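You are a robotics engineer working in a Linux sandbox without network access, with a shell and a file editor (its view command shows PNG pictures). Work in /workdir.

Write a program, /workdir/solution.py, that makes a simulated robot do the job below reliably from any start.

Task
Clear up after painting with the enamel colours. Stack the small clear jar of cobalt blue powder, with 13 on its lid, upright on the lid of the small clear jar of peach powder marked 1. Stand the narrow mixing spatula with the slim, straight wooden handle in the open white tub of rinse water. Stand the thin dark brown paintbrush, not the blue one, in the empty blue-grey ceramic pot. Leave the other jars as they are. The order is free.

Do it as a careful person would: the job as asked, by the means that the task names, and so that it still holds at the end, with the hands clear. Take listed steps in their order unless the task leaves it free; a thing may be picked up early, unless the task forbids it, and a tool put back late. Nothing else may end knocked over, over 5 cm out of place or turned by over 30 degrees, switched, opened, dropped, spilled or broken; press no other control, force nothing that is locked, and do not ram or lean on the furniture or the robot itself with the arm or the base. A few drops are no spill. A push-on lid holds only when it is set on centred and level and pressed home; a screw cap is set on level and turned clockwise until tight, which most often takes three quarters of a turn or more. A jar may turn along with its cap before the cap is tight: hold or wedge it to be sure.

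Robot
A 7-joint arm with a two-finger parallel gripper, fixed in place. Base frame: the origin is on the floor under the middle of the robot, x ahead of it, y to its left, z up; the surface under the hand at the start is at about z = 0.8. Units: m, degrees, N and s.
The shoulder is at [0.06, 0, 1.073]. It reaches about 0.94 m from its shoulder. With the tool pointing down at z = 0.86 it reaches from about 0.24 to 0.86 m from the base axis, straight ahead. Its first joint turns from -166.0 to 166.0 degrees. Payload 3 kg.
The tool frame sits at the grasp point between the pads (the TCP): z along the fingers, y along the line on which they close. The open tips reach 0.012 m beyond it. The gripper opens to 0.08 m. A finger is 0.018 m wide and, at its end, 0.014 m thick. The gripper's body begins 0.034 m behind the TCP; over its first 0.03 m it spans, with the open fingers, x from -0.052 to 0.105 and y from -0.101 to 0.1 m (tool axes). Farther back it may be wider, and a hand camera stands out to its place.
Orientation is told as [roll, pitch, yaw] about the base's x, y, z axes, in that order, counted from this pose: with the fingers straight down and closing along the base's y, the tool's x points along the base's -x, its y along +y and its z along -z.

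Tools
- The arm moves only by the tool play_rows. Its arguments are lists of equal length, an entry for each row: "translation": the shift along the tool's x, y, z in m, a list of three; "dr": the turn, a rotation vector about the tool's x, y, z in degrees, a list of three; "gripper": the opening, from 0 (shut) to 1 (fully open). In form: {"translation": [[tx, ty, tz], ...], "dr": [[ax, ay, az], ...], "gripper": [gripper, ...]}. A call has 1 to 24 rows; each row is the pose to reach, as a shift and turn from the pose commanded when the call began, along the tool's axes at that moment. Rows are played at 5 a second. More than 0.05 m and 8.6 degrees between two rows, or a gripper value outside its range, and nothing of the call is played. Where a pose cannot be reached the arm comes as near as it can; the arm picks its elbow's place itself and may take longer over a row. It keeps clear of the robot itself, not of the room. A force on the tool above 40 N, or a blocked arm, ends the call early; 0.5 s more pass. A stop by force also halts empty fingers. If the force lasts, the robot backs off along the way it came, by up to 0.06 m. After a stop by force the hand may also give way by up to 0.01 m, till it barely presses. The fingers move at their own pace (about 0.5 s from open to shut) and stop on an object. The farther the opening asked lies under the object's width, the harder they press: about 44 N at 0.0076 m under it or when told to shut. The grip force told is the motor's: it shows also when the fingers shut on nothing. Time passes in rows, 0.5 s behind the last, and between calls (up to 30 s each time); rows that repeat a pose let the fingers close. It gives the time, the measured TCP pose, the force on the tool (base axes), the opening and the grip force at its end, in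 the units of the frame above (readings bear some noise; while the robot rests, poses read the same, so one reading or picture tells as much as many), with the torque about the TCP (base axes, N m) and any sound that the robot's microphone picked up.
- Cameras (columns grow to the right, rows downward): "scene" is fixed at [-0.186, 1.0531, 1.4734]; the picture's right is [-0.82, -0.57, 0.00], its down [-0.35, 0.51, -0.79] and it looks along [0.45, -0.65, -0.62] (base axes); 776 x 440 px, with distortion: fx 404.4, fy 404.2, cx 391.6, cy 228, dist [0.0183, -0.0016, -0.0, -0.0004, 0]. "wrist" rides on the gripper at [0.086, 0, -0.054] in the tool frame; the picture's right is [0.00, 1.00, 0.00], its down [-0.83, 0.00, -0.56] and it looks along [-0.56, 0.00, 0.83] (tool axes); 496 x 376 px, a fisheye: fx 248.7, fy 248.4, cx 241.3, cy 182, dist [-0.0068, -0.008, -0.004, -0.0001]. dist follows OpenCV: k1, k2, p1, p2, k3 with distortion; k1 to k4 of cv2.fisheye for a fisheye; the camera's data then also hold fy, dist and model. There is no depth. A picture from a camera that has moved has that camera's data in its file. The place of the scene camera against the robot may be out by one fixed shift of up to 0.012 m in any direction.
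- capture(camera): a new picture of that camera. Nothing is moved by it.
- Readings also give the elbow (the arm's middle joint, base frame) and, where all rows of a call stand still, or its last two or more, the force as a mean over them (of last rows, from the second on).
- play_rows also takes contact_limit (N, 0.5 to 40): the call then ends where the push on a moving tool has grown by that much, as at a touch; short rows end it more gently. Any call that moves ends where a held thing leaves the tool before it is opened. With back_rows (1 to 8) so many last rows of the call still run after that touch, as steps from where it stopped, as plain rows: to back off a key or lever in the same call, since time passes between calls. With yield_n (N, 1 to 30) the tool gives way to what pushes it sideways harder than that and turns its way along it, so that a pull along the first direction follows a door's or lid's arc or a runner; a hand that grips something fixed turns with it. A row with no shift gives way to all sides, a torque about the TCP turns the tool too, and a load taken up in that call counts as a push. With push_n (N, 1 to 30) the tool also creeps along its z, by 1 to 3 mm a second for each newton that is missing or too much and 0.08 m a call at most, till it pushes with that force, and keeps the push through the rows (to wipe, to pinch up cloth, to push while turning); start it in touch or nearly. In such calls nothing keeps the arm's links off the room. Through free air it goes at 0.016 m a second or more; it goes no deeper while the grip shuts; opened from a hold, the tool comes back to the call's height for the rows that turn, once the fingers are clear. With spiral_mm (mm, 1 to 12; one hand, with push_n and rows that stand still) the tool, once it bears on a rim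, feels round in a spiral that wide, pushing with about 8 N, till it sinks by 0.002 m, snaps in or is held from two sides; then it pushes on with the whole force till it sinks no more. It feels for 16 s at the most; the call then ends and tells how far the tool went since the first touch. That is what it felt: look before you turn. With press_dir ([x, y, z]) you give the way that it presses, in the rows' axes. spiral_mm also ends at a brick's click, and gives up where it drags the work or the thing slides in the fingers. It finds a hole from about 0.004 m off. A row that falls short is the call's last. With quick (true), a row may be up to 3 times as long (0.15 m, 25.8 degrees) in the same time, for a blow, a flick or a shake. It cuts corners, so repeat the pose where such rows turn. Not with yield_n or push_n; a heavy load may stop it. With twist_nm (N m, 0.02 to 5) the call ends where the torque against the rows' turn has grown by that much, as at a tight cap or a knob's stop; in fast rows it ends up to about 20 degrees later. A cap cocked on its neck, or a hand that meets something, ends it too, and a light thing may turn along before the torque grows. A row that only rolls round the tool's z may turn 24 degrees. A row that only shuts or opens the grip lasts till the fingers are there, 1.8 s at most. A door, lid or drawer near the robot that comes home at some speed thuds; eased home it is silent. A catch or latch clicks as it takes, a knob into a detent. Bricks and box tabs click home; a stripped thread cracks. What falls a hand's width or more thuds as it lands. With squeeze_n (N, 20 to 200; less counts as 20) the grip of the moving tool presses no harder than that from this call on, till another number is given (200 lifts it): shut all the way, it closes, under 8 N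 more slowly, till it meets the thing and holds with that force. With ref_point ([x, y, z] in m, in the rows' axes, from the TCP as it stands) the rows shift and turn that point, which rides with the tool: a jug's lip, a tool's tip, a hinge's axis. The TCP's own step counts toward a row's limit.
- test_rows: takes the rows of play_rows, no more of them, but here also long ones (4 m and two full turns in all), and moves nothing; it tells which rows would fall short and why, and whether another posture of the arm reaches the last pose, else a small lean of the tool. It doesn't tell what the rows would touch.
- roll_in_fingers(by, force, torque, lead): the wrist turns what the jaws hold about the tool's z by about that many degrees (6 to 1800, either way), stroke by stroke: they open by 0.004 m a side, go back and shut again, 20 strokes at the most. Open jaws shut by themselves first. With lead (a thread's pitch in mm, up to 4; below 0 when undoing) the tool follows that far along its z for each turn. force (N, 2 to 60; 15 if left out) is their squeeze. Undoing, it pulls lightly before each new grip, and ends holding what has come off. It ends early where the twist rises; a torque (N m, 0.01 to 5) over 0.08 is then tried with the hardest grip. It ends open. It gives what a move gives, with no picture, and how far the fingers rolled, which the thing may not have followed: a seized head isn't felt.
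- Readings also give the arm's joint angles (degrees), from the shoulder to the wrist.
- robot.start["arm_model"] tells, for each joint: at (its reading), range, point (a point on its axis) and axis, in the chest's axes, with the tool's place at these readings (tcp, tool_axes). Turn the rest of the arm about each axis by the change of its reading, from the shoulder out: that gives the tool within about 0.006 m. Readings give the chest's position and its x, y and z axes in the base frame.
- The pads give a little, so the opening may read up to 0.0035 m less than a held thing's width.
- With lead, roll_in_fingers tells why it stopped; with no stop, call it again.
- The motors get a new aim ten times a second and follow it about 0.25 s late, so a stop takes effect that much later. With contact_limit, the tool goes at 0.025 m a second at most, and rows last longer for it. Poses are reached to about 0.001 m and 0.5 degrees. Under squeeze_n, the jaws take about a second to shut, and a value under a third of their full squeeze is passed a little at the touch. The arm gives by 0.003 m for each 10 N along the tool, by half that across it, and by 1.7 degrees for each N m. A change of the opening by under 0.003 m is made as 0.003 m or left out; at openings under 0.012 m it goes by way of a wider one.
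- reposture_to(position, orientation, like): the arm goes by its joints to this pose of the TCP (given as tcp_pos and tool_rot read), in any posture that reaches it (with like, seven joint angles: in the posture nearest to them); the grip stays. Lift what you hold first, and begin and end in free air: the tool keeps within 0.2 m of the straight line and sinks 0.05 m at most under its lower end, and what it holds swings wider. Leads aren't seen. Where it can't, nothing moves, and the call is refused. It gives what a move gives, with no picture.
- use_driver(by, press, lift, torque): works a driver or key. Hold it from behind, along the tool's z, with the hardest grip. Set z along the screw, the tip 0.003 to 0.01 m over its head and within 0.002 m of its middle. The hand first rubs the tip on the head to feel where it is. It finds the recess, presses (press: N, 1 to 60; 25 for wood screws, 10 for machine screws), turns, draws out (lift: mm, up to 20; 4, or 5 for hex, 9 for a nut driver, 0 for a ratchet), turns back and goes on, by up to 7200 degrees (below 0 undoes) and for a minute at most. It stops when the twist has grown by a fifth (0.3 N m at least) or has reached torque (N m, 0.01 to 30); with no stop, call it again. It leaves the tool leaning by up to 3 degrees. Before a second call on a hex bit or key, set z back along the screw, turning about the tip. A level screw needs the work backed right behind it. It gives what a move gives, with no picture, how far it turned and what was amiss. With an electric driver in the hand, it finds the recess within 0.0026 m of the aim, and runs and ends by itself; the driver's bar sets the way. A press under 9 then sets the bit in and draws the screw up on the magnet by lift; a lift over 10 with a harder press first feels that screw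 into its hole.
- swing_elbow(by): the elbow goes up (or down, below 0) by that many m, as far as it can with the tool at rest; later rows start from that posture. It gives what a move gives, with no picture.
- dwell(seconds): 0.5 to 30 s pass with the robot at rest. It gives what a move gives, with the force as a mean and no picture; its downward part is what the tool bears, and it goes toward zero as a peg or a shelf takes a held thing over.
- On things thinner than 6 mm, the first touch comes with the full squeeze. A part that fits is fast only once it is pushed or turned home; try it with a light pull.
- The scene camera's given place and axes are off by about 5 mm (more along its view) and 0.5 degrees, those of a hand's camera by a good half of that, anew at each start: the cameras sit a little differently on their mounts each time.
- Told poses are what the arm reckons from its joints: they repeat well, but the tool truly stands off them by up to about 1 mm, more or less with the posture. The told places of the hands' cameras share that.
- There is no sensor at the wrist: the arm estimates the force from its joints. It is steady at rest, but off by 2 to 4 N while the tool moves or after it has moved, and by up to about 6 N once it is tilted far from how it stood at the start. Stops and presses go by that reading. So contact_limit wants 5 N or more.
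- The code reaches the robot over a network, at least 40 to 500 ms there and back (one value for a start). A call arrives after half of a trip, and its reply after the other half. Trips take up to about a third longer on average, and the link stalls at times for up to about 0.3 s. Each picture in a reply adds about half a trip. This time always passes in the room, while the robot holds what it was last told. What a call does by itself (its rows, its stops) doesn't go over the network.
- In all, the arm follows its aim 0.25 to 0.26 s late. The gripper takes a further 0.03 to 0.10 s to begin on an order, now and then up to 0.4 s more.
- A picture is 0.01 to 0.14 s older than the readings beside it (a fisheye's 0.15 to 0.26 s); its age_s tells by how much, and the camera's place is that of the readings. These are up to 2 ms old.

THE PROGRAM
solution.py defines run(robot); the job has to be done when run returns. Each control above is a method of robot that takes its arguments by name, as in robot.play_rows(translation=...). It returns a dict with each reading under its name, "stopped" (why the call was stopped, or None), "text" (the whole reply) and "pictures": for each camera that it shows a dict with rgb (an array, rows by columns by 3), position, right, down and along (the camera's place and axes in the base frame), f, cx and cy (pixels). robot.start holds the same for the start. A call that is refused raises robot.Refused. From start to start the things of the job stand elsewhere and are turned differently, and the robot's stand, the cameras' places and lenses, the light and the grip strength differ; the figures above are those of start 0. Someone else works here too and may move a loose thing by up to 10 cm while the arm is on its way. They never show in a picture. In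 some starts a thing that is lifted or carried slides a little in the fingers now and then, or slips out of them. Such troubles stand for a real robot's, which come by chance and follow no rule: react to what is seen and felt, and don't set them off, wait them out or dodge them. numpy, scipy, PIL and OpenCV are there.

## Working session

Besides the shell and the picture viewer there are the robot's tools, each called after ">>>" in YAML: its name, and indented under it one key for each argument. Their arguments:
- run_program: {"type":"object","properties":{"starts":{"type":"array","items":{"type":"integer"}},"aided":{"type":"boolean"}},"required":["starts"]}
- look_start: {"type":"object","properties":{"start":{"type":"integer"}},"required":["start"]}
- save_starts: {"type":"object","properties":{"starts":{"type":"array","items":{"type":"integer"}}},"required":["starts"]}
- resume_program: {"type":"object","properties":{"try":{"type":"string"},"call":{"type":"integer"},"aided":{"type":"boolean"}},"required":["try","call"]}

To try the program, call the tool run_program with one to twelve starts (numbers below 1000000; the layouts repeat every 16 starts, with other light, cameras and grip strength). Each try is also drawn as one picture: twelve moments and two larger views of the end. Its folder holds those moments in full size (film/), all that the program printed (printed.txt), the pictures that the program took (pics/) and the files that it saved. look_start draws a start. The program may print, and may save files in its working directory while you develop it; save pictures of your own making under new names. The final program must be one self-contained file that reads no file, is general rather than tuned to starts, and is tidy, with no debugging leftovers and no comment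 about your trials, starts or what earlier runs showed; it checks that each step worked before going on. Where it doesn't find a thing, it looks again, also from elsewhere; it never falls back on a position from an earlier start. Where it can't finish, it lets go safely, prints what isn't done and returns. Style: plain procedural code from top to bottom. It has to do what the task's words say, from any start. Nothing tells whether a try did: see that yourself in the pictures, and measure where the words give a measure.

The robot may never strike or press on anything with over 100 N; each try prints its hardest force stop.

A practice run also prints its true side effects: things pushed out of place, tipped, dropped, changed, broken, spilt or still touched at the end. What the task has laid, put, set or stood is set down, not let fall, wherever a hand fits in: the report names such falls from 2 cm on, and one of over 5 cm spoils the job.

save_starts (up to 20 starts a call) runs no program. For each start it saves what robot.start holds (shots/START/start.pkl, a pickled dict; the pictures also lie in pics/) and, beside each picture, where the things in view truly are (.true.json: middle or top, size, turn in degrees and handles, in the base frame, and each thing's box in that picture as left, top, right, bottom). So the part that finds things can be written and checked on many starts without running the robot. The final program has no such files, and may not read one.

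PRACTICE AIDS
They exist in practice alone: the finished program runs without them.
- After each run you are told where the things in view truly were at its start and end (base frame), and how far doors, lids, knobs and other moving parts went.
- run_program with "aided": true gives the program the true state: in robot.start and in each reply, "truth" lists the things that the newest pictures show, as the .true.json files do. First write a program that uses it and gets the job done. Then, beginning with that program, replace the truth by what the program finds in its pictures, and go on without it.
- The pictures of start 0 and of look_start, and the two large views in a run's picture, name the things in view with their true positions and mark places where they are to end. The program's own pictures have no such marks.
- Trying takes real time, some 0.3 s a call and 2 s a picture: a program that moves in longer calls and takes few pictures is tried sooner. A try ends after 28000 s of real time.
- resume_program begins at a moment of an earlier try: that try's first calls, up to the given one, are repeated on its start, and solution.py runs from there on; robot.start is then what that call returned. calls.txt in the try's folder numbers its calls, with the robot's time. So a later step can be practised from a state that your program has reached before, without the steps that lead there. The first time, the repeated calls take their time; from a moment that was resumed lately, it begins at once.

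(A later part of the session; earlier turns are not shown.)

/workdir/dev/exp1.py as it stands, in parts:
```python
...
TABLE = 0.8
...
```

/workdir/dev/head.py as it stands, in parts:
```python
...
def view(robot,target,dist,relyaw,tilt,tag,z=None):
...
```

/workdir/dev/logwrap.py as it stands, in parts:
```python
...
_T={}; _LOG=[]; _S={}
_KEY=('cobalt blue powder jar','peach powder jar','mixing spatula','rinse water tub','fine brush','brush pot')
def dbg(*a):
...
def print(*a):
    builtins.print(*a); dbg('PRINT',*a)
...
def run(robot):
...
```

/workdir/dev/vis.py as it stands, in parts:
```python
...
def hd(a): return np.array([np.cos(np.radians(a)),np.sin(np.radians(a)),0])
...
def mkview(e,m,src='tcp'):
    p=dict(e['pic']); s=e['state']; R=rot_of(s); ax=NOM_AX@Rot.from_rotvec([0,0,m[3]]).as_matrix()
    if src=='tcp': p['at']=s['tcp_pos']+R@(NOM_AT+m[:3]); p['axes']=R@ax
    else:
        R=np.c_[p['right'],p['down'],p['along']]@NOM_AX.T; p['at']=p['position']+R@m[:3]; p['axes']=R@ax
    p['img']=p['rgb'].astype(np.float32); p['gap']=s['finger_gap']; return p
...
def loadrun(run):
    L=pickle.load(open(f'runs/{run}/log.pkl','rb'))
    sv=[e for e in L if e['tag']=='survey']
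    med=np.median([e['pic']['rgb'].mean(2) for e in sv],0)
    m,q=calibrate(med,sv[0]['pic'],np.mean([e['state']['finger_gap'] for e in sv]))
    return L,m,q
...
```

View /workdir/view/a.png

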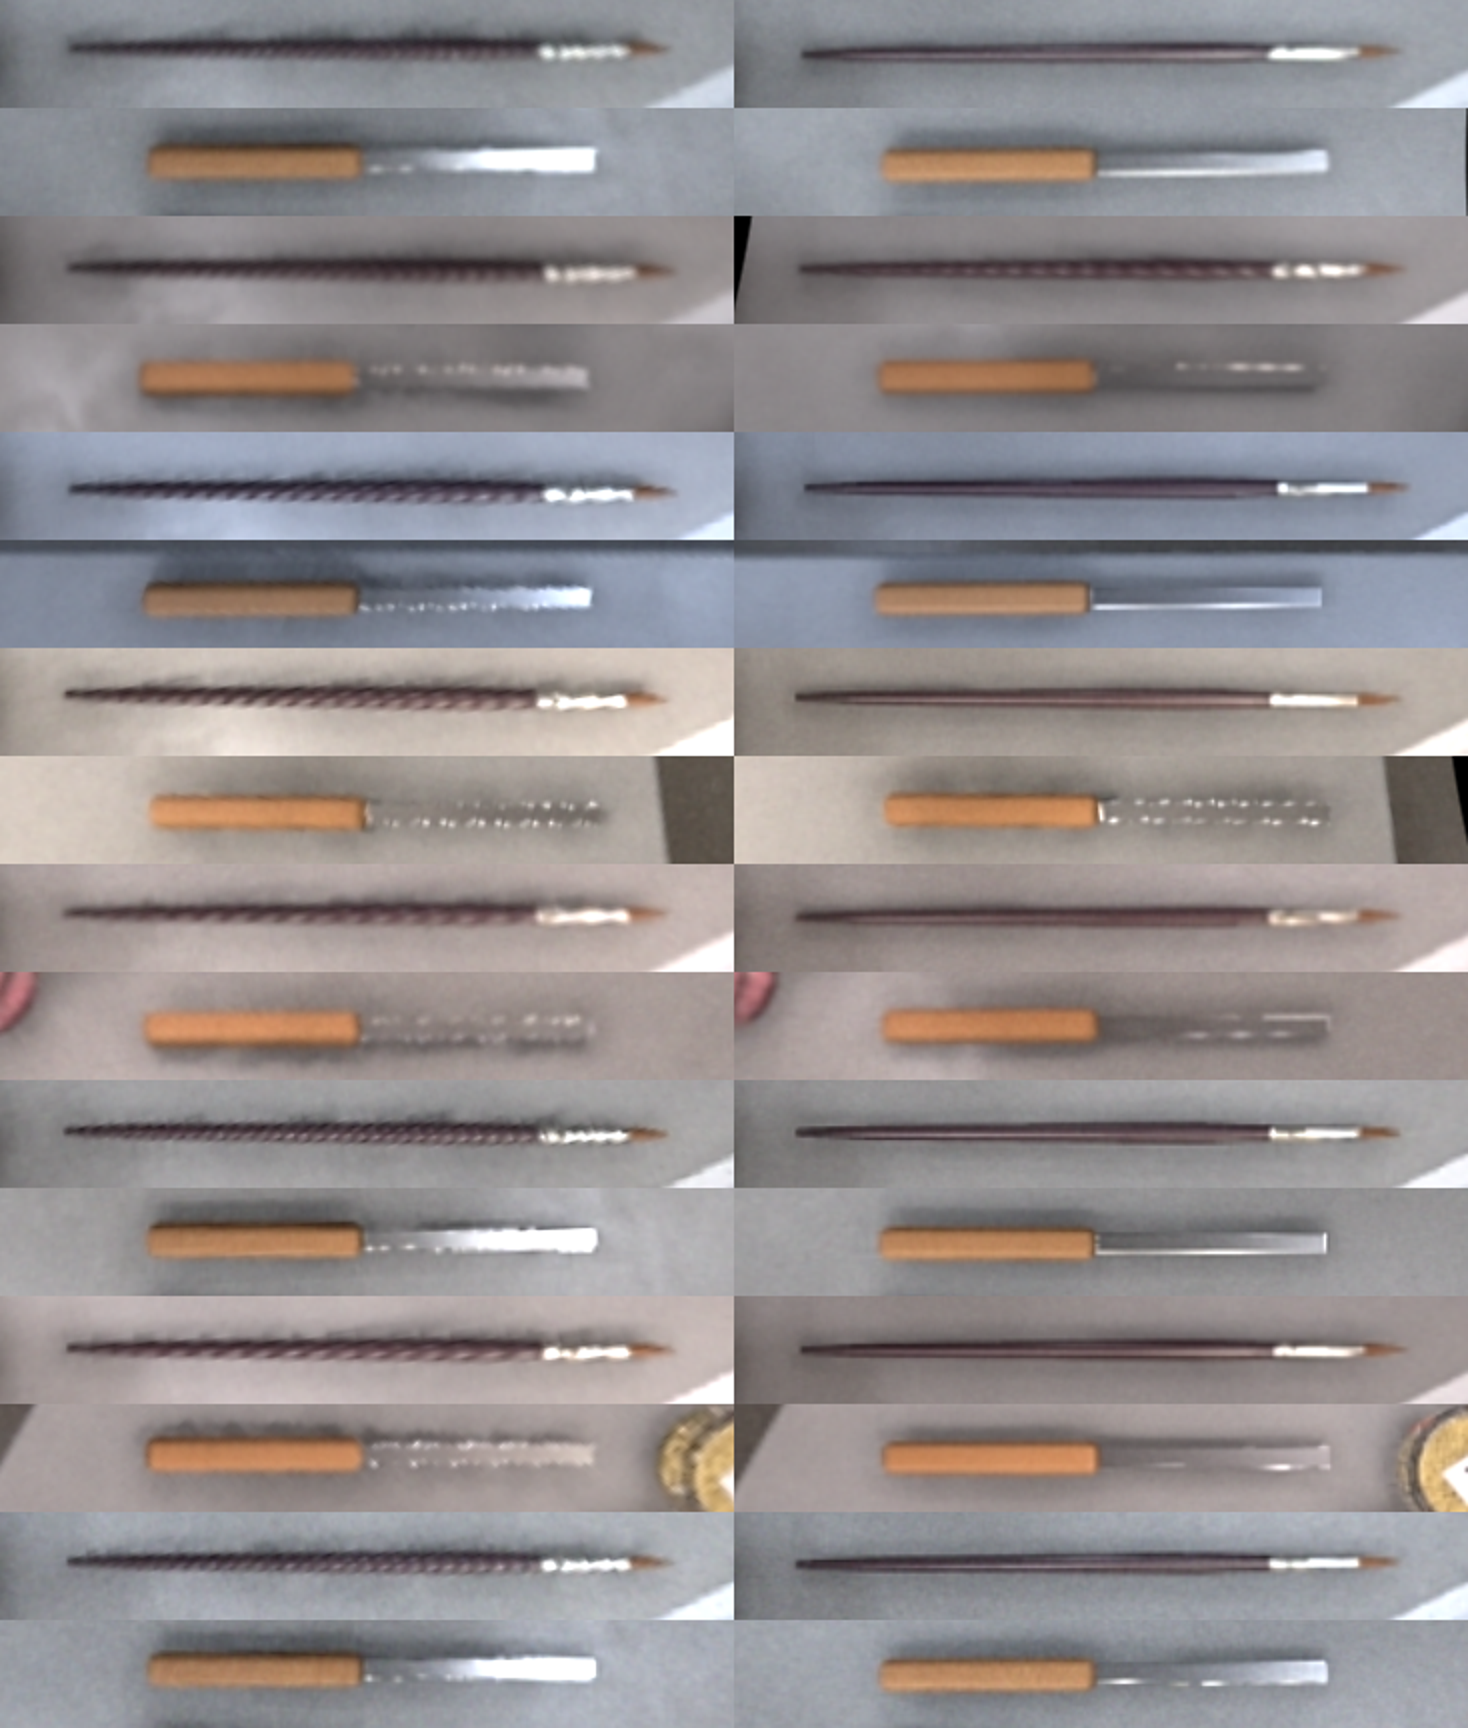

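```bash
cd /workdir; cat > dev/see.py <<'E'
import itertools
from types import SimpleNamespace
import cv2
import numpy as np
from scipy import ndimage, signal
from scipy.spatial.transform import Rotation
UP = np.array([0.0, 0.0, 1.0]); TABLE=0.8
def heading(angle):
    return np.array([np.cos(np.radians(angle)), np.sin(np.radians(angle)), 0.0])
def bearing(vector):
    return np.degrees(np.arctan2(vector[1], vector[0]))
def at_height(point, z):
    return np.r_[point[:2], z, point[3:]]

def pixels_of(picture, rays):
    spread = np.hypot(rays[..., 0], rays[..., 1]) + 1e-9
    angle = np.arctan2(spread, rays[..., 2])
    scale = angle * np.polyval([*picture['dist'][::-1], 1], angle ** 2) / spread
    return (rays[..., :2] * scale[..., None] * [picture['f'], picture['fy']] + [picture['cx'], picture['cy']]).astype(np.float32)

def patch(centre, yaw, half_length, half_width, step):
    along = np.arange(-round(half_length / step), round(half_length / step) + 1) * step
    across = np.arange(-round(half_width / step), round(half_width / step) + 1) * step
    return centre + along[None, :, None] * heading(yaw) + across[:, None, None] * heading(yaw + 90)

def colours_at(view, points):
    pixels = pixels_of(view, (points - view['at']) @ view['axes'])
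    return cv2.remap(view['log'], pixels, None, cv2.INTER_LINEAR, borderMode=cv2.BORDER_REPLICATE)

def in_sight(view, points):
    rays = (points - view['at']) @ view['axes']
    pixels = pixels_of(view, rays)
    inside = (pixels > 2).all(-1) & (pixels < np.array(view['log'].shape[1::-1]) - 3).all(-1)
    return inside & (rays[..., 2] > 0.5 * np.linalg.norm(rays, axis=-1)) & (rays[..., 1] < 0.55 * rays[..., 2])

LIGHT, RED, WARM, EDGE = range(4)
def features(colours):
    red, green, blue = cv2.split(colours)
    light = (red + green + blue) / 3
    slope = np.hypot(*np.gradient(cv2.GaussianBlur(light, (0, 0), 0.6)))
    return cv2.merge([light, red - green, red - blue, cv2.GaussianBlur(np.log(slope + 0.01), (0, 0), 1.2)])

# feature, expected contrast, place along the stick, places compared with (along, across)
def ridge(feature, contrast, along, flank):
    return feature, contrast, along, [(along, flank), (along, -flank)]
SPATULA = SimpleNamespace(name='mixing spatula', height=0.806, tip=0.072, width=0.010, handle=(-0.058, -0.004), mark=(WARM, 1), joint=(WARM,-1),
    parts=[ridge(WARM, 0.6, u, 0.009) for u in (-0.052, -0.031, -0.010)] + [(WARM, 0.6, -0.010, [(0.012, 0)]), (WARM, 0.6, -0.052, [(-0.075, 0)])]
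        + [ridge(EDGE, 1.0, u, 0.011) for u in (0.018, 0.038, 0.058)])
BRUSH = SimpleNamespace(name='fine brush', height=0.803, tip=0.142, width=0.006, handle=(0.004, 0.11), mark=(LIGHT, -1), joint=(LIGHT,-1),
    parts=[ridge(LIGHT, -0.3, u, 0.006) for u in (0.012, 0.04, 0.07, 0.1)] + [ridge(RED, 0.1, u, 0.007) for u in (0.025, 0.075)]
        + [(LIGHT, 0.8, -0.012, [(0.012, 0)]), ridge(WARM, 0.1, -0.034, 0.006)])

def search_stick(kind, view, centre, half, yaws=range(0, 360, 3)):
    step = 0.0015
    points = patch(at_height(centre, kind.height), 0, half + 0.11, half + 0.11, step)
    chart = features(colours_at(view, points))
    size = len(chart); rim = round(0.11 / step)
    best = (-9,)
    for yaw in yaws:
        turn = cv2.getRotationMatrix2D(((size - 1) / 2,) * 2, yaw, 1)
        turned = cv2.split(cv2.blur(cv2.warpAffine(chart, turn, (size, size)), (11, 1)))
        def shifted(feature, along, across):
            row, column = rim + round(across / step), rim + round(along / step)
            return turned[feature][row:row + size - 2 * rim, column:column + size - 2 * rim]
        score = 0
        for feature, contrast, along, others in kind.parts:
            share = np.min([(shifted(feature, along, 0) - shifted(feature, *other)) / contrast for other in others], 0)
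            score = score + np.tanh(share)
        row, column = np.unravel_index(score.argmax(), score.shape)
        if score[row, column] / len(kind.parts) > best[0]:
            middle = (len(score) - 1) / 2
            best = (score[row, column] / len(kind.parts), at_height(centre, kind.height) + step * ((column - middle) * heading(yaw) + (row - middle) * heading(yaw + 90)), yaw)
    return best
E
cat > dev/ev.py <<'E'
import sys; sys.path.insert(0,'dev')
import vis, pickle, numpy as np, time, functools
from PIL import Image
RUNS=vis.RUNS
@functools.lru_cache(None)
def load(run):
    L,m,q=vis.loadrun(run)
    for i,e in enumerate(L):
        e['i']=i
        if e['cam']=='wrist':
            v=vis.mkview(e,m); v['log']=np.log(v['img']+8); e['v']=v
    return L
def stick_truth(e,kind):
    t=e['known'].get(kind.name)
    if t is None: return None
    c=np.array(t['centre']); 
    if 'brush' in kind.name: y=t['yaw']+180; return c-0.0515*vis.hd(y),y
    return c-0.0035*vis.hd(t['yaw']),t['yaw']
def aim(v,z=0.8): return v['at']+v['axes'][:,2]*(z-v['at'][2])/v['axes'][2,2]
E
cat > dev/t.py <<'E'
from ev import *
from see import *
import multiprocessing as mp
cv2.setNumThreads(1)
def one(run):
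    L=load(run); out=[]
    for kind in (SPATULA,BRUSH):
        o=f'{run[4:]} {kind.name[:4]} '; t0=time.time()
        last=[e for e in L if e['tag']=='survey'][-1]; p,y=stick_truth(last,kind)
        for e in L:
            if e['tag']!='survey': continue
            v=e['v']; c=(aim(v)+v['at'])/2
            s,q,yaw=search_stick(kind,v,c,0.26); d=np.linalg.norm((q-p)[:2]); dy=abs((yaw-y+180)%360-180)
            o+=f" {s:.2f}{'*' if d<0.008 and dy<8 else 'r' if d<0.2 and dy>170 else ' '}"
        out.append(o+f' t{time.time()-t0:.1f}')
    return '\n'.join(out)
with mp.Pool(2) as P:
    for o in P.imap(one,RUNS): print(o)
E
PYTHONPATH=dev python dev/t.py
```

```text
Traceback (most recent call last):
  File "/workdir/dev/t.py", line 1, in <module>
    from ev import *
  File "/workdir/dev/ev.py", line 2, in <module>
    import vis, pickle, numpy as np, time, functools
  File "/workdir/dev/vis.py", line 1, in <module>
    import numpy as np, cv2, pickle, glob
ModuleNotFoundError: No module named 'cv2'
```

```bash
cd /workdir; python dev/t.py
```

```text
start32 mixi  0.43  0.52  0.49  0.42  0.53  0.68* 0.41  0.76* 0.56  t6.2
start32 fine  0.49  0.54  0.67  0.55  0.55  0.47  0.83* 0.38  0.72* t6.2
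start38 mixi  0.51  0.53  0.54  0.66* 0.56* 0.61* 0.74* 0.40  0.38  t6.3
start38 fine  0.71  0.53  0.52  0.45  0.83* 0.41r 0.74* 0.40  0.55  t6.1
start42 mixi  0.42  0.51  0.51  0.43  0.59  0.73* 0.59* 0.66* 0.61* t6.2
start42 fine  0.52  0.57  0.69  0.53  0.51  0.48  0.81* 0.33  0.71* t6.6
start33 mixi  0.55  0.45  0.49  0.64* 0.66* 0.71* 0.74* 0.40  0.36  t5.7
start33 fine  0.74  0.57  0.87* 0.88* 0.88* 0.46  0.69r 0.58  0.77  t6.3
start34 mixi  0.53  0.54  0.52  0.64r 0.49r 0.71* 0.65  0.58* 0.38r t6.2
start34 fine  0.80  0.75  0.52  0.48  0.87* 0.47  0.82* 0.44  0.63  t6.4
start35 mixi  0.57  0.58  0.46  0.71* 0.57  0.64* 0.57  0.40  0.39  t6.3
start35 fine  0.70  0.58  0.87* 0.88* 0.90* 0.82* 0.74r 0.76  0.70  t6.5
start36 mixi  0.51  0.54  0.55  0.52  0.55  0.59* 0.72* 0.65* 0.68* t5.9
start36 fine  0.73  0.73  0.78  0.57  0.50  0.48  0.92* 0.43  0.69r t6.8
start37 mixi  0.51  0.54  0.42  0.58* 0.49  0.68* 0.51  0.41  0.37  t6.2
start37 fine  0.73  0.63  0.87* 0.71* 0.88* 0.40  0.50r 0.76  0.71  t6.8
start39 mixi  0.54  0.50  0.57  0.64* 0.55  0.68* 0.54  0.42  0.36  t6.8
start39 fine  0.68  0.54  0.71  0.51  0.88* 0.63  0.44  0.74  0.75  t6.6
start40 mixi  0.39  0.53  0.49  0.47  0.53  0.70* 0.39  0.77* 0.47  t6.4
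start40 fine  0.55  0.54  0.75  0.50  0.53  0.55  0.79* 0.40  0.58  t6.4
Still running in the background as job /tmp/bash_jobs.1000/9c86ee3fa9c7 (pid 2605).
```

```bash
cd /workdir; kill -- -$(cat /tmp/bash_jobs.1000/9c86ee3fa9c7/pid); free -m; sed -i 's/^@functools.lru_cache(None)$//' dev/ev.py; cat > dev/t.py <<'E'
from ev import *
from see import *
def parts(kind,v,p,yaw):
    ch=features(colours_at(v,patch(at_height(p,kind.height),yaw,0.15,0.018,0.0015))); ch=cv2.blur(ch,(11,1))
    at=lambda f,u,w: ch[12+round(w/0.0015),100+round(u/0.0015),f]
    return np.array([min((at(f,u,0)-at(f,*o))/c for o in os) for f,c,u,os in kind.parts])
np.set_printoptions(precision=2,suppress=True,linewidth=200)
ims=[]
for run in RUNS[3:6]:
    L=load(run)
    for kind in (SPATULA,BRUSH):
        last=[e for e in L if e['tag']=='survey'][-1]; p,y=stick_truth(last,kind); row=[]
        for e in L:
            if e['tag']!='survey': continue
            v=e['v']; c=(aim(v)+v['at'])/2
            s,q,yaw=search_stick(kind,v,c,0.26); d=np.linalg.norm((q-p)[:2]); dy=abs((yaw-y+180)%360-180)
            if run==RUNS[4]: print(kind.name[:4],f'{s:.2f}','*' if d<0.008 and dy<8 else ' ',parts(kind,v,q,yaw))
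            row.append(np.exp(colours_at(v,patch(q,yaw,0.15,0.03,0.001)))-8)
        ims.append(np.vstack(row))
im=np.vstack([np.hstack(ims[:3]),np.hstack(ims[3:])]); Image.fromarray(np.clip(im*1.3,0,255).astype(np.uint8)).save('view/a.png')
E
timeout 300 python dev/t.py
```

```text
               total        used        free      shared  buff/cache   available
Mem:            3984        2962        1113          13          66        1022
Swap:              0           0           0
mixi 0.53   [0.49 0.6  0.58 0.12 0.45 0.71 1.02 1.19]
mixi 0.54   [0.39 0.7  0.63 0.43 0.45 0.41 1.1  1.01]
mixi 0.52   [0.44 0.86 0.85 0.63 0.52 0.24 0.41 0.96]
mixi 0.64   [0.55 0.9  0.16 0.64 0.69 1.05 1.98 1.32]
mixi 0.49   [ 0.69 -0.02 -0.12 -0.    0.97  1.21  2.12  1.74]
mixi 0.71 * [1.01 0.99 0.96 0.98 1.02 0.82 0.75 0.6 ]
mixi 0.65   [0.92 1.01 0.97 0.01 1.   1.   1.14 0.77]
mixi 0.58 * [0.76 0.79 0.8  0.9  0.94 0.36 0.6  0.35]
mixi 0.38   [0.03 0.03 0.04 0.09 0.03 2.01 1.66 1.72]
fine 0.80   [ 2.09  2.15  1.8   1.44  2.35  1.88  1.01 -0.05]
fine 0.75   [ 1.68  1.9   1.84  1.73  1.13  1.44  0.75 -0.05]
fine 0.52   [ 0.85  0.24  0.47  0.57  2.29  1.41  0.67 -0.07]
fine 0.48   [ 0.01  0.42  0.97  0.54  2.56  4.    0.38 -0.01]
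fine 0.87 * [3.03 3.11 2.98 2.93 1.51 0.9  1.03 0.72]
fine 0.47   [ 0.39  0.74  1.46 -0.05  0.92  1.08  0.61 -0.03]
fine 0.82 * [2.89 2.73 2.59 2.59 0.95 0.58 1.26 0.62]
fine 0.44   [ 1.01  1.62  0.82  0.35  0.62 -0.32  0.84 -0.01]
fine 0.63   [ 1.44  1.97  1.96  1.96  0.29 -0.03  1.03  0.21]
```

View /workdir/view/a.png

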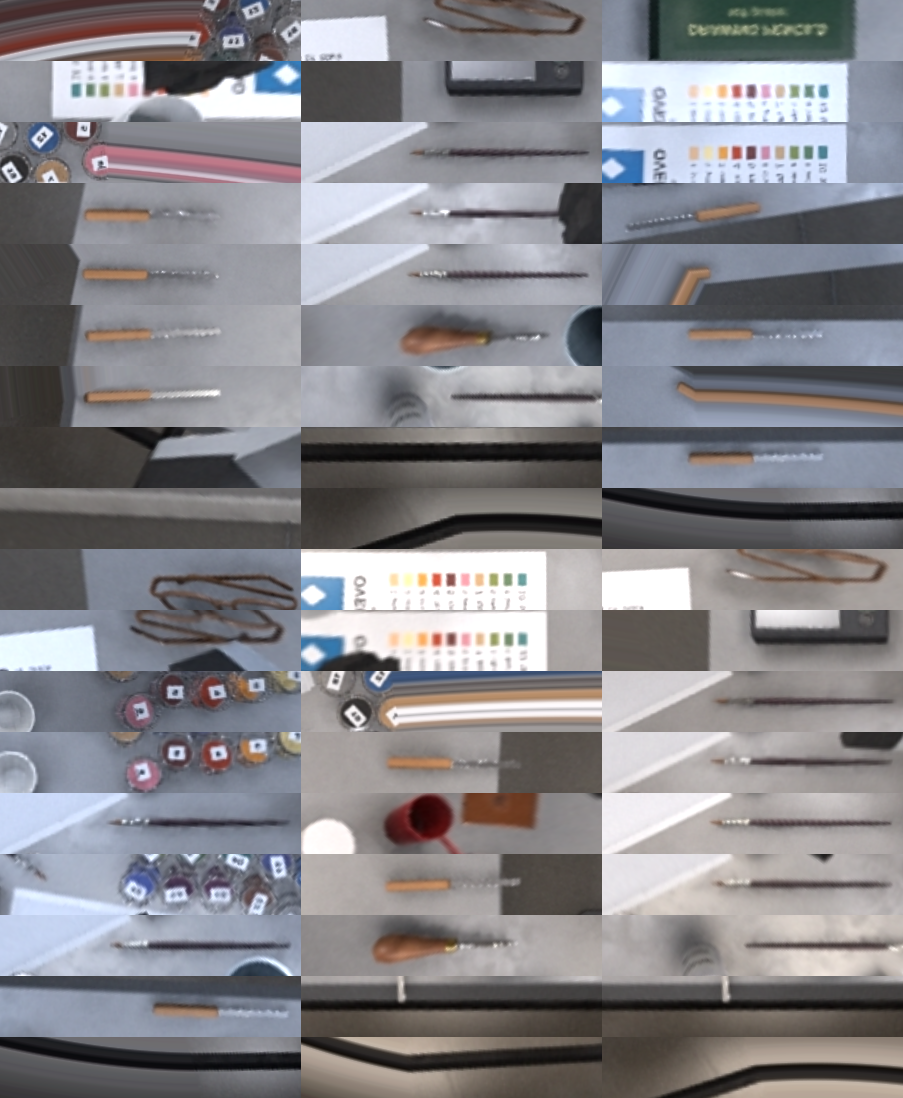

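```bash
cd /workdir; python - <<'E'
s=open('dev/see.py').read()
a=s.index('def colours_at')
s=s[:a]+'''def colours_at(view, points):
    rays = (points - view['at']) @ view['axes']
    colours = cv2.remap(view['log'], pixels_of(view, rays), None, cv2.INTER_LINEAR, borderValue=(np.nan,) * 3)
    side, down, ahead = np.moveaxis(rays, -1, 0)
    behind_hand = (down > 0.6 * ahead) | ((down > 0.25 * ahead) & (np.abs(side) > 4 * view['gap'] * ahead))
    colours[behind_hand | (np.hypot(side, down) > 1.5 * ahead)] = np.nan
    return colours

LIGHT, RED, WARM, EDGE = range(4)
def features(colours):
    red, green, blue = cv2.split(colours)
    light = (red + green + blue) / 3
    slope = np.hypot(*np.gradient(cv2.GaussianBlur(light, (3, 3), 0.6)))
    return cv2.merge([light, red - green, red - blue, cv2.GaussianBlur(np.log(slope + 0.01), (5, 5), 1.2)])

# feature, expected contrast, place along the stick, places compared with (along, across)
def ridge(feature, contrast, along, flank):
    return feature, contrast, along, [(along, flank), (along, -flank)]
SPATULA = SimpleNamespace(name='mixing spatula', height=0.806, tip=0.072, width=0.010, handle=(-0.058, -0.004), mark=(WARM, 1), joint=(WARM,-1),
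    parts=[ridge(WARM, 0.5, u, 0.009) for u in (-0.052, -0.031, -0.010)] + [(WARM, 0.5, -0.010, [(0.012, 0)]), (WARM, 0.5, -0.052, [(-0.075, 0)])],
    hints=[ridge(EDGE, 0.7, u, 0.011) for u in (0.018, 0.038, 0.058)])
BRUSH = SimpleNamespace(name='fine brush', height=0.803, tip=0.142, width=0.006, handle=(0.004, 0.11), mark=(LIGHT, -1), joint=(LIGHT,-1),
    parts=[ridge(LIGHT, -0.4, u, 0.006) for u in (0.012, 0.04, 0.07, 0.1)] + [ridge(RED, 0.06, u, 0.007) for u in (0.025, 0.075)]
        + [(LIGHT, 0.7, -0.012, [(0.012, 0)]), ridge(WARM, 0.06, -0.034, 0.006)], hints=[])

def search_stick(kind, view, centre, half, yaws=range(0, 360, 3)):
    step = 0.0015
    points = patch(at_height(centre, kind.height), 0, half + 0.11, half + 0.11, step)
    chart = features(colours_at(view, points))
    size = len(chart); rim = round(0.11 / step)
    best = (-9,None,None)
    for yaw in yaws:
        turn = cv2.getRotationMatrix2D(((size - 1) / 2,) * 2, yaw, 1)
        turned = cv2.split(cv2.filter2D(cv2.warpAffine(chart, turn, (size, size)), -1, np.ones((1, 11)) / 11))
        def shifted(feature, along, across):
            row, column = rim + round(across / step), rim + round(along / step)
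            return turned[feature][row:row + size - 2 * rim, column:column + size - 2 * rim]
        shares = np.tanh([np.minimum.reduce([(shifted(feature, along, 0) - shifted(feature, *other)) / contrast for other in others])
                          for feature, contrast, along, others in kind.parts + kind.hints])
        mean = np.nansum(shares, 0) / len(shares)
        score = 0.6 * np.fmin(np.fmin.reduce(shares[:len(kind.parts)]), mean) + 0.4 * mean
        row, column = np.unravel_index(score.argmax(), score.shape)
        if score[row, column] > best[0]:
            middle = (len(score) - 1) / 2
            best = (score[row, column], at_height(centre, kind.height) + step * ((column - middle) * heading(yaw) + (row - middle) * heading(yaw + 90)), yaw)
    return best
'''
open('dev/see.py','w').write(s)
E
cat > dev/t.py <<'E'
from ev import *
from see import *
import multiprocessing as mp
cv2.setNumThreads(1)
def one(run):
    L=load(run); out=[]
    for kind in (SPATULA,BRUSH):
        o=f'{run[4:]} {kind.name[:4]} '; t0=time.time()
        last=[e for e in L if e['tag']=='survey'][-1]; p,y=stick_truth(last,kind)
        for e in L:
            if e['tag']=='survey': c=(aim(e['v'])+e['v']['at'])/2; h=0.26
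            elif e['tag'] in (kind.name+' far',kind.name+' hover'): p,y=stick_truth(e,kind); c=p+0.02; h=0.12
            else: continue
            s,q,yaw=search_stick(kind,e['v'],c,h); d=np.linalg.norm((q-p)[:2]); dy=abs((yaw-y+180)%360-180)
            o+=f"{' ' if h>0.2 else '|'}{s:.2f}{'*' if d<0.008 and dy<8 else 'r' if d<0.2 and dy>170 else ' '}"
        out.append(o[:125]+f' t{time.time()-t0:.1f}')
    return '\n'.join(out)
with mp.Pool(2) as P:
    for o in P.imap(one,RUNS): print(o,flush=True)
E
timeout 500 python dev/t.py
```

```text
start32 mixi  0.37  0.53  0.49  0.37  0.52  0.78* 0.39  0.81* 0.41 |0.85*|0.81*|0.87*|0.86*|0.81*|0.86*|0.86*|0.81*|0.87* t9.4
start32 fine  0.19  0.21  0.29  0.22  0.27  0.30  0.85* 0.19  0.62*|0.88*|0.82*|0.82* t8.2
start38 mixi  0.50  0.49  0.53  0.74* 0.60* 0.72* 0.59* 0.37  0.37 |0.80*|0.67*|0.66* t8.1
start38 fine  0.31  0.23  0.35  0.24  0.82* 0.36* 0.61* 0.19  0.26 |0.79*|0.76*|0.69* t8.0
start42 mixi  0.37  0.54  0.47  0.37  0.69* 0.79* 0.68* 0.73* 0.54*|0.80*|0.80*|0.76* t8.0
start42 fine  0.10  0.23  0.30  0.23  0.22  0.29  0.81* 0.29  0.64*|0.88*|0.83*|0.82* t8.0
start33 mixi  0.52  0.39  0.46  0.72* 0.76* 0.80* 0.45* 0.37  0.36 |0.78*|0.81*|0.71* t8.1
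start33 fine  0.29  0.20  0.77* 0.70* 0.83* 0.26  0.30r 0.29  0.32 |0.80*|0.75*|0.80* t8.2
start34 mixi  0.50  0.52  0.54  0.67* 0.44r 0.82* 0.38  0.69* 0.37r|0.68*|0.71*|0.70*|0.76* t8.0
start34 fine  0.35  0.23  0.29  0.35  0.86* 0.35  0.80* 0.14  0.20 |0.87*|0.87*|0.88* t7.8
start35 mixi  0.56  0.47  0.42  0.80* 0.32  0.74* 0.47  0.37  0.37 |0.79*|0.83*|0.72*|0.67* t7.7
start35 fine  0.29  0.36  0.68* 0.57* 0.84* 0.52* 0.38r 0.46  0.40 |0.80*|0.80*|0.85* t7.3
start36 mixi  0.53  0.53  0.55  0.50  0.53  0.65* 0.81* 0.73* 0.72*|0.75*|0.83*|0.71* t7.6
start36 fine  0.35  0.35  0.41  0.28  0.29  0.22  0.90* 0.19  0.30r|0.85*|0.76*|0.70*|0.76*|0.87*|0.58* t8.6
start37 mixi  0.50  0.60* 0.37  0.68* 0.54  0.76* 0.40  0.37  0.36 |0.62*|0.67*|0.60* t7.7
start37 fine  0.36  0.46  0.72* 0.56* 0.83* 0.23  0.20  0.49  0.40 |0.86*|0.77*|0.84* t7.9
start39 mixi  0.54  0.49  0.54  0.74* 0.40  0.73* 0.43  0.37  0.36 |0.78*|0.79*|0.61 |0.74* t7.9
start39 fine  0.31  0.41  0.45  0.28  0.85* 0.21  0.22  0.46  0.41 |0.87*|0.81*|0.84* t7.5
start40 mixi  0.37  0.56  0.46  0.45  0.53  0.78* 0.40  0.82* 0.37r|0.82*|0.79*|0.73*|0.69* t8.0
start40 fine  0.14  0.18  0.32  0.24  0.24  0.29  0.75* 0.28  0.23 |0.83*|0.83*|0.80*|0.82*|0.80*|0.80* t8.4
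start41 mixi  0.40  0.56  0.53  0.52  0.56  0.85* 0.41  0.85* 0.42 |0.85*|0.80*|0.82*|0.86*|0.82*|0.74*|0.86*|0.77*|0.79* t8.1
start41 fine  0.27  0.54  0.41  0.26  0.38  0.49  0.74* 0.89* 0.88*|0.79*|0.72*|0.85* t7.7
start43 mixi  0.37  0.59  0.50  0.77* 0.55  0.82* 0.52r 0.64* 0.39 |0.86*|0.84*|0.87* t7.4
start43 fine  0.12  0.17  0.29  0.26  0.24  0.28  0.75* 0.32  0.64*|0.86*|0.80*|0.80  t8.0
start44 mixi  0.53  0.45  0.57  0.72* 0.53  0.72* 0.84* 0.78* 0.37 |0.84*|0.85*|0.76* t7.9
start44 fine  0.37  0.35  0.23  0.38  0.70* 0.87* 0.85* 0.18  0.62 |0.83*|0.82*|0.78* t7.7
start45 mixi  0.37  0.59  0.51  0.79* 0.54  0.83* 0.43  0.37  0.42 |0.83*|0.84*|0.87* t7.8
start45 fine  0.16  0.17  0.31  0.29  0.35  0.38  0.83* 0.34  0.88*|0.83*|0.83*|0.75* t8.0
start46 mixi  0.37  0.59  0.51  0.52  0.53  0.85* 0.41  0.84* 0.46 |0.85*|0.84*|0.80*|0.83*|0.80*|0.77*|0.85*|0.82*|0.79* t8.4
start46 fine  0.30  0.60  0.42  0.22  0.23  0.33  0.92* 0.36  0.64 |0.83*|0.80*|0.84* t7.6
```

```bash
cd /workdir; cat > dev/t.py <<'E'
from ev import *
from see import *
np.set_printoptions(precision=2,suppress=True,linewidth=200)
def parts(kind,v,p,yaw):
    ch=features(colours_at(v,patch(at_height(p,kind.height),yaw,0.15,0.018,0.0015))); ch=cv2.filter2D(ch,-1,np.ones((1,11))/11)
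    at=lambda f,u,w: ch[12+round(w/0.0015),100+round(u/0.0015),f]
    return np.array([np.min([(at(f,u,0)-at(f,*o))/c for o in os]) for f,c,u,os in kind.parts+kind.hints])
ims=[]
for run,kind,tag,k in [('008_start43',BRUSH,'fine brush hover',0),('008_start44',BRUSH,'survey',8),('008_start46',BRUSH,'survey',8),('008_start46',BRUSH,'survey',1),('008_start41',BRUSH,'survey',1),('008_start36',BRUSH,'fine brush hover',1),('008_start37',BRUSH,'survey',7),
   ('008_start39',SPATULA,'mixing spatula hover',0),('008_start37',SPATULA,'mixing spatula hover',0),('008_start46',SPATULA,'survey',1),('008_start44',SPATULA,'survey',2),('008_start41',SPATULA,'survey',4),('008_start43',SPATULA,'survey',4),('008_start36',SPATULA,'survey',1)]:
    L=load(run); e=[e for e in L if e['tag']==tag][k]; v=e['v']; p,y=stick_truth([e for e in L if e['tag']=='survey'][-1] if tag=='survey' else e,kind)
    c,h=((aim(v)+v['at'])/2,0.26) if tag=='survey' else (p+0.02,0.12)
    s,q,yaw=search_stick(kind,v,c,h); print(run,kind.name[:4],tag,f'{s:.2f}',np.round((q-p)*1000),yaw-y,parts(kind,v,q,yaw))
    ims.append(np.nan_to_num(np.exp(colours_at(v,patch(q,yaw,0.15,0.02,0.0005)))-8))
im=np.hstack([np.vstack(ims[:7]),np.vstack(ims[7:])]); Image.fromarray(np.clip(im*1.3,0,255).astype(np.uint8)).save('view/a.png')
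E
timeout 300 python dev/t.py
```

```text
008_start43 fine fine brush hover 0.80 [-8.  1.  0.] 0.0 [1.05 1.2  1.08 1.47 2.79 2.45 1.05 3.23]
008_start44 fine survey 0.62 [-288.  -65.    0.] -27.0 [2.26 1.82 1.37 1.41 0.79 0.72  nan  nan]
008_start46 fine survey 0.64 [-9.  2.  0.] 0.0 [2.02 1.67 0.84 2.08 1.63 1.11 0.61 0.77]
008_start46 fine survey 0.60 [ 685. -630.    0.] -21.0 [0.77 1.3  0.8  1.06 0.69 3.59 0.97  nan]
008_start41 fine survey 0.54 [  44. -925.    0.] -18.0 [1.45 1.77 0.76  nan 1.54 2.39  nan  nan]
008_start36 fine fine brush hover 0.58 [-3.  2.  0.] -1.0 [0.82 0.53 0.25 0.77 2.4  1.62 0.64 2.47]
008_start37 fine survey 0.49 [-337.  -55.    0.] 153.0 [1.28 0.88 0.6  0.97 1.67 0.9  0.34 2.22]
008_start39 mixi mixing spatula hover 0.61 [-3.  8.  2.] 0.0 [ 1.25  1.27  1.    0.99  0.98 -0.08  0.14  1.01]
008_start37 mixi mixing spatula hover 0.60 [ 1. -2.  2.] -3.0 [1.2  1.29 1.33 1.25 1.19 0.35 0.03 0.19]
008_start46 mixi survey 0.59 [ 521. -389.    2.] 167.0 [ 0.99  1.33  0.91  1.31  1.2  -0.01  0.4   0.28]
008_start44 mixi survey 0.57 [ 271. -438.    2.] 210.0 [0.57 1.1  1.04 0.72 0.64 0.34 1.11 1.3 ]
008_start41 mixi survey 0.56 [ 338. -318.    2.] 272.0 [0.57 1.12 1.1  0.78 0.67 0.19 0.72 1.39]
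008_start43 mixi survey 0.55 [272.  54.   2.] 264.0 [0.54 0.85 0.87 0.6  0.62 0.62 1.53 1.76]
008_start36 mixi survey 0.53 [  32. -829.    2.] 251.0 [0.74 0.69 0.79 0.84 0.73 0.11 0.41 0.71]
```

View /workdir/view/a.png

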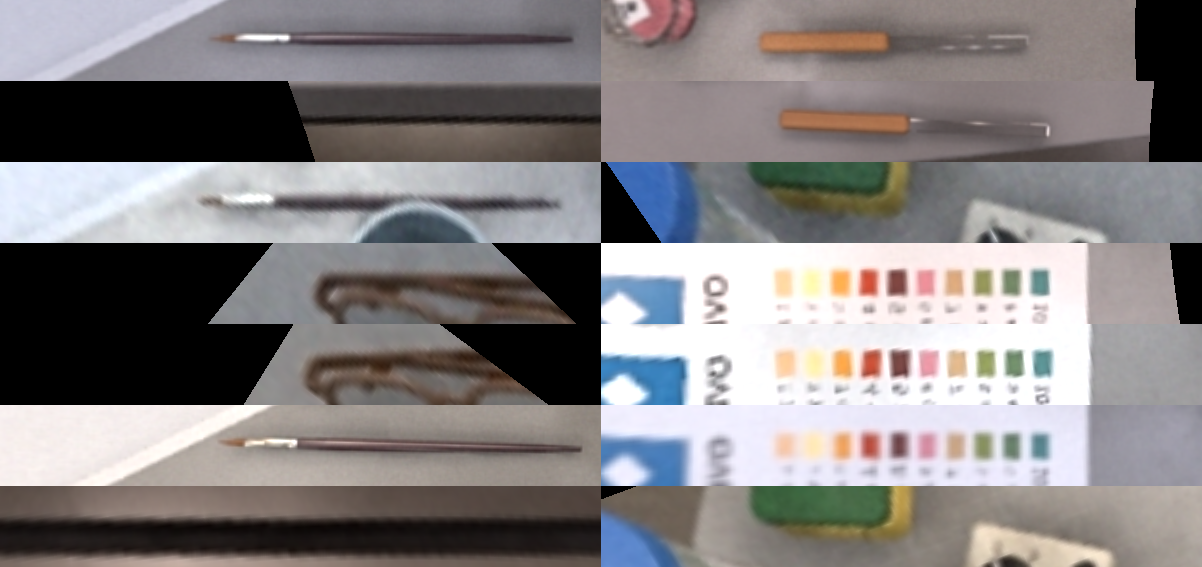

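```bash
cd /workdir; python - <<'E'
s=open('dev/see.py').read()
a=s.index('# feature, expected contrast')
s=s[:a]+'''def ridge(feature, contrast, along, flank):
    return feature, contrast, along, [(along, flank), (along, -flank)]
SPATULA = SimpleNamespace(name='mixing spatula', height=0.806, tip=0.072, width=0.010, handle=(-0.063, 0.0), mark=(WARM, 1),
    parts=[ridge(WARM, 0.5, u, 0.009) for u in (-0.052, -0.031, -0.010)] + [ridge(RED, 0.22, u, 0.009) for u in (-0.052, -0.010)] + [(WARM, 0.5, -0.010, [(0.012, 0)]), (WARM, 0.5, -0.052, [(-0.075, 0)]), ridge(EDGE, -0.3, -0.031, 0.0045)])
BRUSH = SimpleNamespace(name='fine brush', height=0.803, tip=0.142, width=0.005, handle=(0.0, 0.1), mark=(LIGHT, -1),
    parts=[ridge(LIGHT, -0.3, u, 0.006) for u in (0.012, 0.04, 0.07, 0.1)] + [ridge(RED, 0.07, u, 0.007) for u in (0.025, 0.075)]
        + [(LIGHT, 0.6, -0.012, [(0.012, 0)]), ridge(WARM, 0.07, -0.034, 0.006), (LIGHT, 0.3, -0.012, [(-0.034, 0)])])

def search_stick(kind, view, centre, half):
    step, rim = 0.0015, 70
    chart = features(colours_at(view, patch(at_height(centre, kind.height), 0, half + rim * step, half + rim * step, step)))
    size = len(chart)
    best = (0, None, None)
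    for yaw in range(0, 360, 2):
        turn = cv2.getRotationMatrix2D(((size - 1) / 2,) * 2, yaw, 1)
        turned = cv2.split(cv2.filter2D(cv2.warpAffine(chart, turn, (size, size)), -1, np.ones((1, 11)) / 11))
        def shifted(feature, along, across):
            row, column = rim + round(across / step), rim + round(along / step)
            return turned[feature][row:row + size - 2 * rim, column:column + size - 2 * rim]
        shares = np.tanh([np.minimum.reduce([(shifted(feature, along, 0) - shifted(feature, *other)) / contrast for other in others])
                          for feature, contrast, along, others in kind.parts])
        score = np.nan_to_num(np.fmin.reduce(shares) + np.nansum(shares, 0) / len(shares)) / 2 - 0.15 * np.isnan(shares).sum(0)
        row, column = np.unravel_index(score.argmax(), score.shape)
        if score[row, column] > best[0]:
            offset = step * (np.array([column, row]) - (len(score) - 1) / 2)
            best = (score[row, column], at_height(centre, kind.height) + offset @ [heading(yaw), heading(yaw + 90)], yaw)
    return best

def peak(profile):
    top = int(np.argmax(profile[1:-1])) + 1
    before, at, after = profile[top - 1:top + 2]
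    return top + np.clip((after - before) / (2 * (2 * at - before - after) + 1e-9), -0.5, 0.5) - (len(profile) - 1) / 2

def strip_of(view, joint, yaw, start, end, half_width):
    strip = features(colours_at(view, patch(joint + (start + end) / 2 * heading(yaw), yaw, abs(end - start) / 2, half_width, 0.0005)))
    return np.where(np.isnan(strip), np.nanmedian(strip, (0, 1)), strip)

def align_stick(kind, view, joint, yaw):
    feature, sign = kind.mark
    half = round(kind.width / 0.001)
    bar = np.r_[-np.ones(4), np.ones(4), np.zeros(2 * half - 7), np.ones(4), -np.ones(4)]
    for _ in range(2):
        start, end = kind.handle[0] + 0.004, kind.handle[1] - 0.004
        pieces = np.array_split(sign * strip_of(view, joint, yaw, start, end, kind.width / 2 + 0.006)[..., feature], 5, axis=1)
        offsets = [0.0005 * peak(np.correlate(piece.mean(1), bar)) for piece in pieces]
        slope, offset = np.polyfit(start + (end - start) * np.linspace(0.1, 0.9, 5), offsets, 1)
        joint, yaw = joint + offset * heading(yaw + 90), yaw + np.degrees(slope)
    line = sign * np.sign(sum(kind.handle)) * strip_of(view, joint, yaw, -0.02, 0.02, 0.001)[..., feature].mean(0)
    return joint + 0.0005 * peak(np.correlate(line, np.r_[-np.ones(10), 0, np.ones(10)])) * heading(yaw), yaw

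def blade_evidence(view, joint, yaw):
    light = strip_of(view, joint, yaw, 0.006, 0.068, 0.012)[..., LIGHT]
    edges = cv2.blur(np.abs(np.gradient(light, axis=0)), (21, 1)) + 0.003
    return np.median(np.log(edges[14:35].max(0) / np.r_[edges[:10], edges[-10:]].max(0)))
'''
open('dev/see.py','w').write(s)
E
cat > dev/t.py <<'E'
from ev import *
from see import *
import multiprocessing as mp
cv2.setNumThreads(1)
def one(run):
    L=load(run); out=[]
    for kind in (SPATULA,BRUSH):
        o=f'{run[9:]} {kind.name[:4]} '; t0=time.time()
        last=[e for e in L if e['tag']=='survey'][-1]; p,y=stick_truth(last,kind); good=[0];bad=[0]; o2=''
        for e in L:
            if e['tag']=='survey': c=(aim(e['v'])+e['v']['at'])/2; h=0.26
            elif e['tag'] in (kind.name+' far',kind.name+' hover'): p,y=stick_truth(e,kind); c=p+0.02; h=0.12
            else: continue
            s,q,yaw=search_stick(kind,e['v'],c,h)
            if q is None: continue
            if h>0.2: (good if np.linalg.norm((q-p)[:2])<(0.07 if kind is SPATULA else 0.015) else bad).append(s); continue
            q,yaw=align_stick(kind,e['v'],q,yaw); x=''
            if kind is SPATULA:
                q2,y2=align_stick(kind,e['v'],q-0.063*heading(yaw),yaw+180)
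                a,b=blade_evidence(e['v'],q,yaw),blade_evidence(e['v'],q2,y2); x=f' b{max(a,b):.1f}/{min(a,b):.1f}'
                if b>a: q,yaw=q2,y2
            o2+=f"|{s:.2f} {(q-p)@heading(y)*1000:.1f},{(q-p)@heading(y+90)*1000:.1f},{(yaw-y+180)%360-180:.1f}{x} "
        out.append((o+f'T{max(good):.2f} F{max(bad):.2f} '+o2)[:165])
    return '\n'.join(out)
with mp.Pool(2) as P:
    for o in P.imap(one,RUNS): print(o,flush=True)
E
timeout 570 python dev/t.py
```

```text
32 mixi T0.53 F0.54 |0.30 1.8,-0.2,-0.3 b1.7/0.0 |0.27 2.6,0.6,-0.3 b1.0/0.1 |0.36 1.8,0.7,-0.5 b1.6/-0.0 |0.19 54.6,162.3,15.4 b0.5/-0.1 |0.36 2.0,-0.0,-0.2 b0.9/0.
32 fine T0.77 F0.36 |0.88 0.5,2.4,-0.3 |0.73 0.5,0.8,-0.2 |0.83 14.6,3.8,-3.5 
38 mixi T0.49 F0.51 |0.33 1.6,-0.4,0.2 b0.9/0.0 |0.60 2.0,0.7,0.3 b1.1/-0.1 |0.47 1.8,0.6,0.0 b0.7/-0.0 
38 fine T0.81 F0.38 |0.91 0.5,0.8,-0.0 |0.71 1.3,-0.1,0.2 |0.82 17.4,2.9,-2.7 
42 mixi T0.67 F0.56 |0.72 -0.6,-0.0,-0.2 b0.7/-0.1 |0.67 -0.4,-1.1,-0.2 b0.9/-0.0 |0.83 1.1,-0.6,-0.5 b0.9/-0.0 
42 fine T0.73 F0.33 |0.90 -0.7,0.8,-0.0 |0.73 -0.0,0.1,0.1 |0.90 0.7,0.4,-0.1 
33 mixi T0.82 F0.49 |0.61 0.0,-0.8,-0.1 b1.5/0.1 |0.28 138.1,-74.4,96.6 b-0.1/-0.3 |0.82 1.3,0.6,-0.3 b1.7/-0.1 
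33 fine T0.78 F0.35 |0.86 0.2,1.4,-0.1 |0.80 0.2,0.3,0.1 |0.67 6.0,3.8,-3.1 
34 mixi T0.70 F0.68 |0.26 0.8,1.4,-0.3 b1.1/-0.4 |0.26 90.4,185.9,23.5 b-0.4/-0.6 |0.25 -0.2,1.2,-0.4 b1.2/-0.0 |0.21 -3.9,211.4,103.2 b0.2/-0.0 
34 fine T0.74 F0.40 |0.94 -1.4,-0.5,-0.3 |0.92 0.4,-1.3,-0.1 |0.94 -1.1,-0.4,-0.1 
35 mixi T0.60 F0.44 |0.56 1.5,1.0,0.0 b1.3/0.0 |0.72 0.7,1.3,-0.0 b1.7/-0.0 |0.73 1.5,0.6,-0.1 b1.7/0.0 |0.66 1.2,0.8,0.4 b1.7/-0.1 
35 fine T0.85 F0.48 |0.79 -0.8,2.8,-1.5 |0.78 -0.8,-0.1,0.1 |0.91 -0.4,0.1,0.1 
36 mixi T0.68 F0.53 |0.77 2.8,0.8,0.2 b1.6/-0.1 |0.75 2.1,1.4,0.4 b1.6/0.0 |0.79 2.5,0.3,0.5 b1.4/-0.0 
36 fine T0.88 F0.47 |0.88 0.7,1.9,0.1 |0.67 1.6,0.7,0.3 |0.85 13.9,4.7,-3.1 |0.84 0.8,1.5,-0.0 |0.87 1.6,1.4,-0.6 |0.76 12.1,4.3,-3.0 
37 mixi T0.76 F0.65 |0.73 0.8,1.5,-0.4 b0.7/-0.2 |0.78 0.2,0.6,-0.4 b0.6/-0.1 |0.86 2.0,0.5,-0.5 b0.7/-0.0 
37 fine T0.71 F0.55 |0.91 0.4,1.7,-0.2 |0.76 0.8,0.4,0.0 |0.89 1.2,0.7,-0.1 
39 mixi T0.63 F0.50 |0.48 1.4,0.8,-0.3 b0.4/0.0 |0.50 3.9,-55.3,6.4 b-0.1/-0.3 |0.73 2.7,-0.2,-0.2 b0.7/0.1 |0.70 2.4,-0.5,0.3 b1.3/-0.0 
39 fine T0.79 F0.48 |0.91 1.2,2.1,-0.3 |0.70 2.0,0.6,-0.1 |0.81 1.8,0.6,-0.2 
40 mixi T0.49 F0.57 |0.41 55.1,163.0,15.9 b0.0/-0.1 |0.59 2.9,0.2,-0.0 b1.0/-0.1 |0.36 48.6,205.6,45.2 b0.7/-0.0 |0.33 0.4,152.9,-123.3 b-0.1/-0.5 
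40 fine T0.38 F0.35 |0.84 1.1,1.9,-0.4 |0.87 0.9,0.1,0.2 |0.82 2.5,-0.1,0.3 |0.87 1.2,2.4,0.0 |0.82 1.6,0.7,0.4 |0.82 3.0,0.6,0.2 
41 mixi T0.69 F0.55 |0.21 2.1,-0.7,-0.1 b2.6/0.0 |0.37 2.1,0.2,0.2 b1.4/-0.1 |0.46 1.6,0.7,0.2 b2.1/0.1 |0.36 1.4,-0.0,-0.3 b2.4/0.1 |0.37 1.7,0.9,-0.5 b1.4/0.0 |0.5
41 fine T0.93 F0.47 |0.93 0.1,0.7,-0.1 |0.79 1.0,-0.3,0.2 |0.87 1.5,0.6,-0.2 
43 mixi T0.67 F0.59 |0.33 -122.9,80.7,154.5 b0.3/-0.1 |0.27 -47.3,121.9,70.0 b0.1/0.1 |0.39 2.3,-0.6,0.3 b2.2/-0.0 
43 fine T0.68 F0.34 |0.92 1.4,3.9,0.0 |0.73 0.8,2.0,0.5 |0.88 12.5,4.4,-2.7 
44 mixi T0.71 F0.58 |0.47 2.0,-1.4,-0.6 b1.8/-0.0 |0.64 122.5,-27.0,121.6 b0.3/-0.1 |0.51 3.1,0.0,-0.0 b1.1/0.0 
44 fine T0.79 F0.44 |0.92 -1.0,2.1,-1.3 |0.81 0.1,-0.2,-0.0 |0.73 -0.3,2.9,-2.2 
45 mixi T0.83 F0.61 |0.78 1.8,0.3,0.3 b0.5/-0.1 |0.77 1.2,-0.1,0.0 b1.0/-0.2 |0.82 2.5,-0.5,-0.1 b2.4/-0.3 
45 fine T0.77 F0.38 |0.93 1.3,0.2,0.0 |0.84 2.0,1.2,-0.5 |0.83 11.9,3.0,-3.0 
46 mixi T0.49 F0.63 |0.25 55.1,164.1,17.6 b0.0/-0.2 |0.26 2.9,-0.2,-0.2 b1.0/-0.0 |0.52 1.8,0.2,-0.3 b1.3/-0.0 |0.30 56.0,162.7,16.7 b0.0/-0.2 |0.25 4.1,1.6,0.7 b1.1
46 fine T0.85 F0.37 |0.83 -0.6,3.5,-1.7 |0.78 0.4,0.1,-0.1 |0.88 1.3,1.2,-0.4 
```

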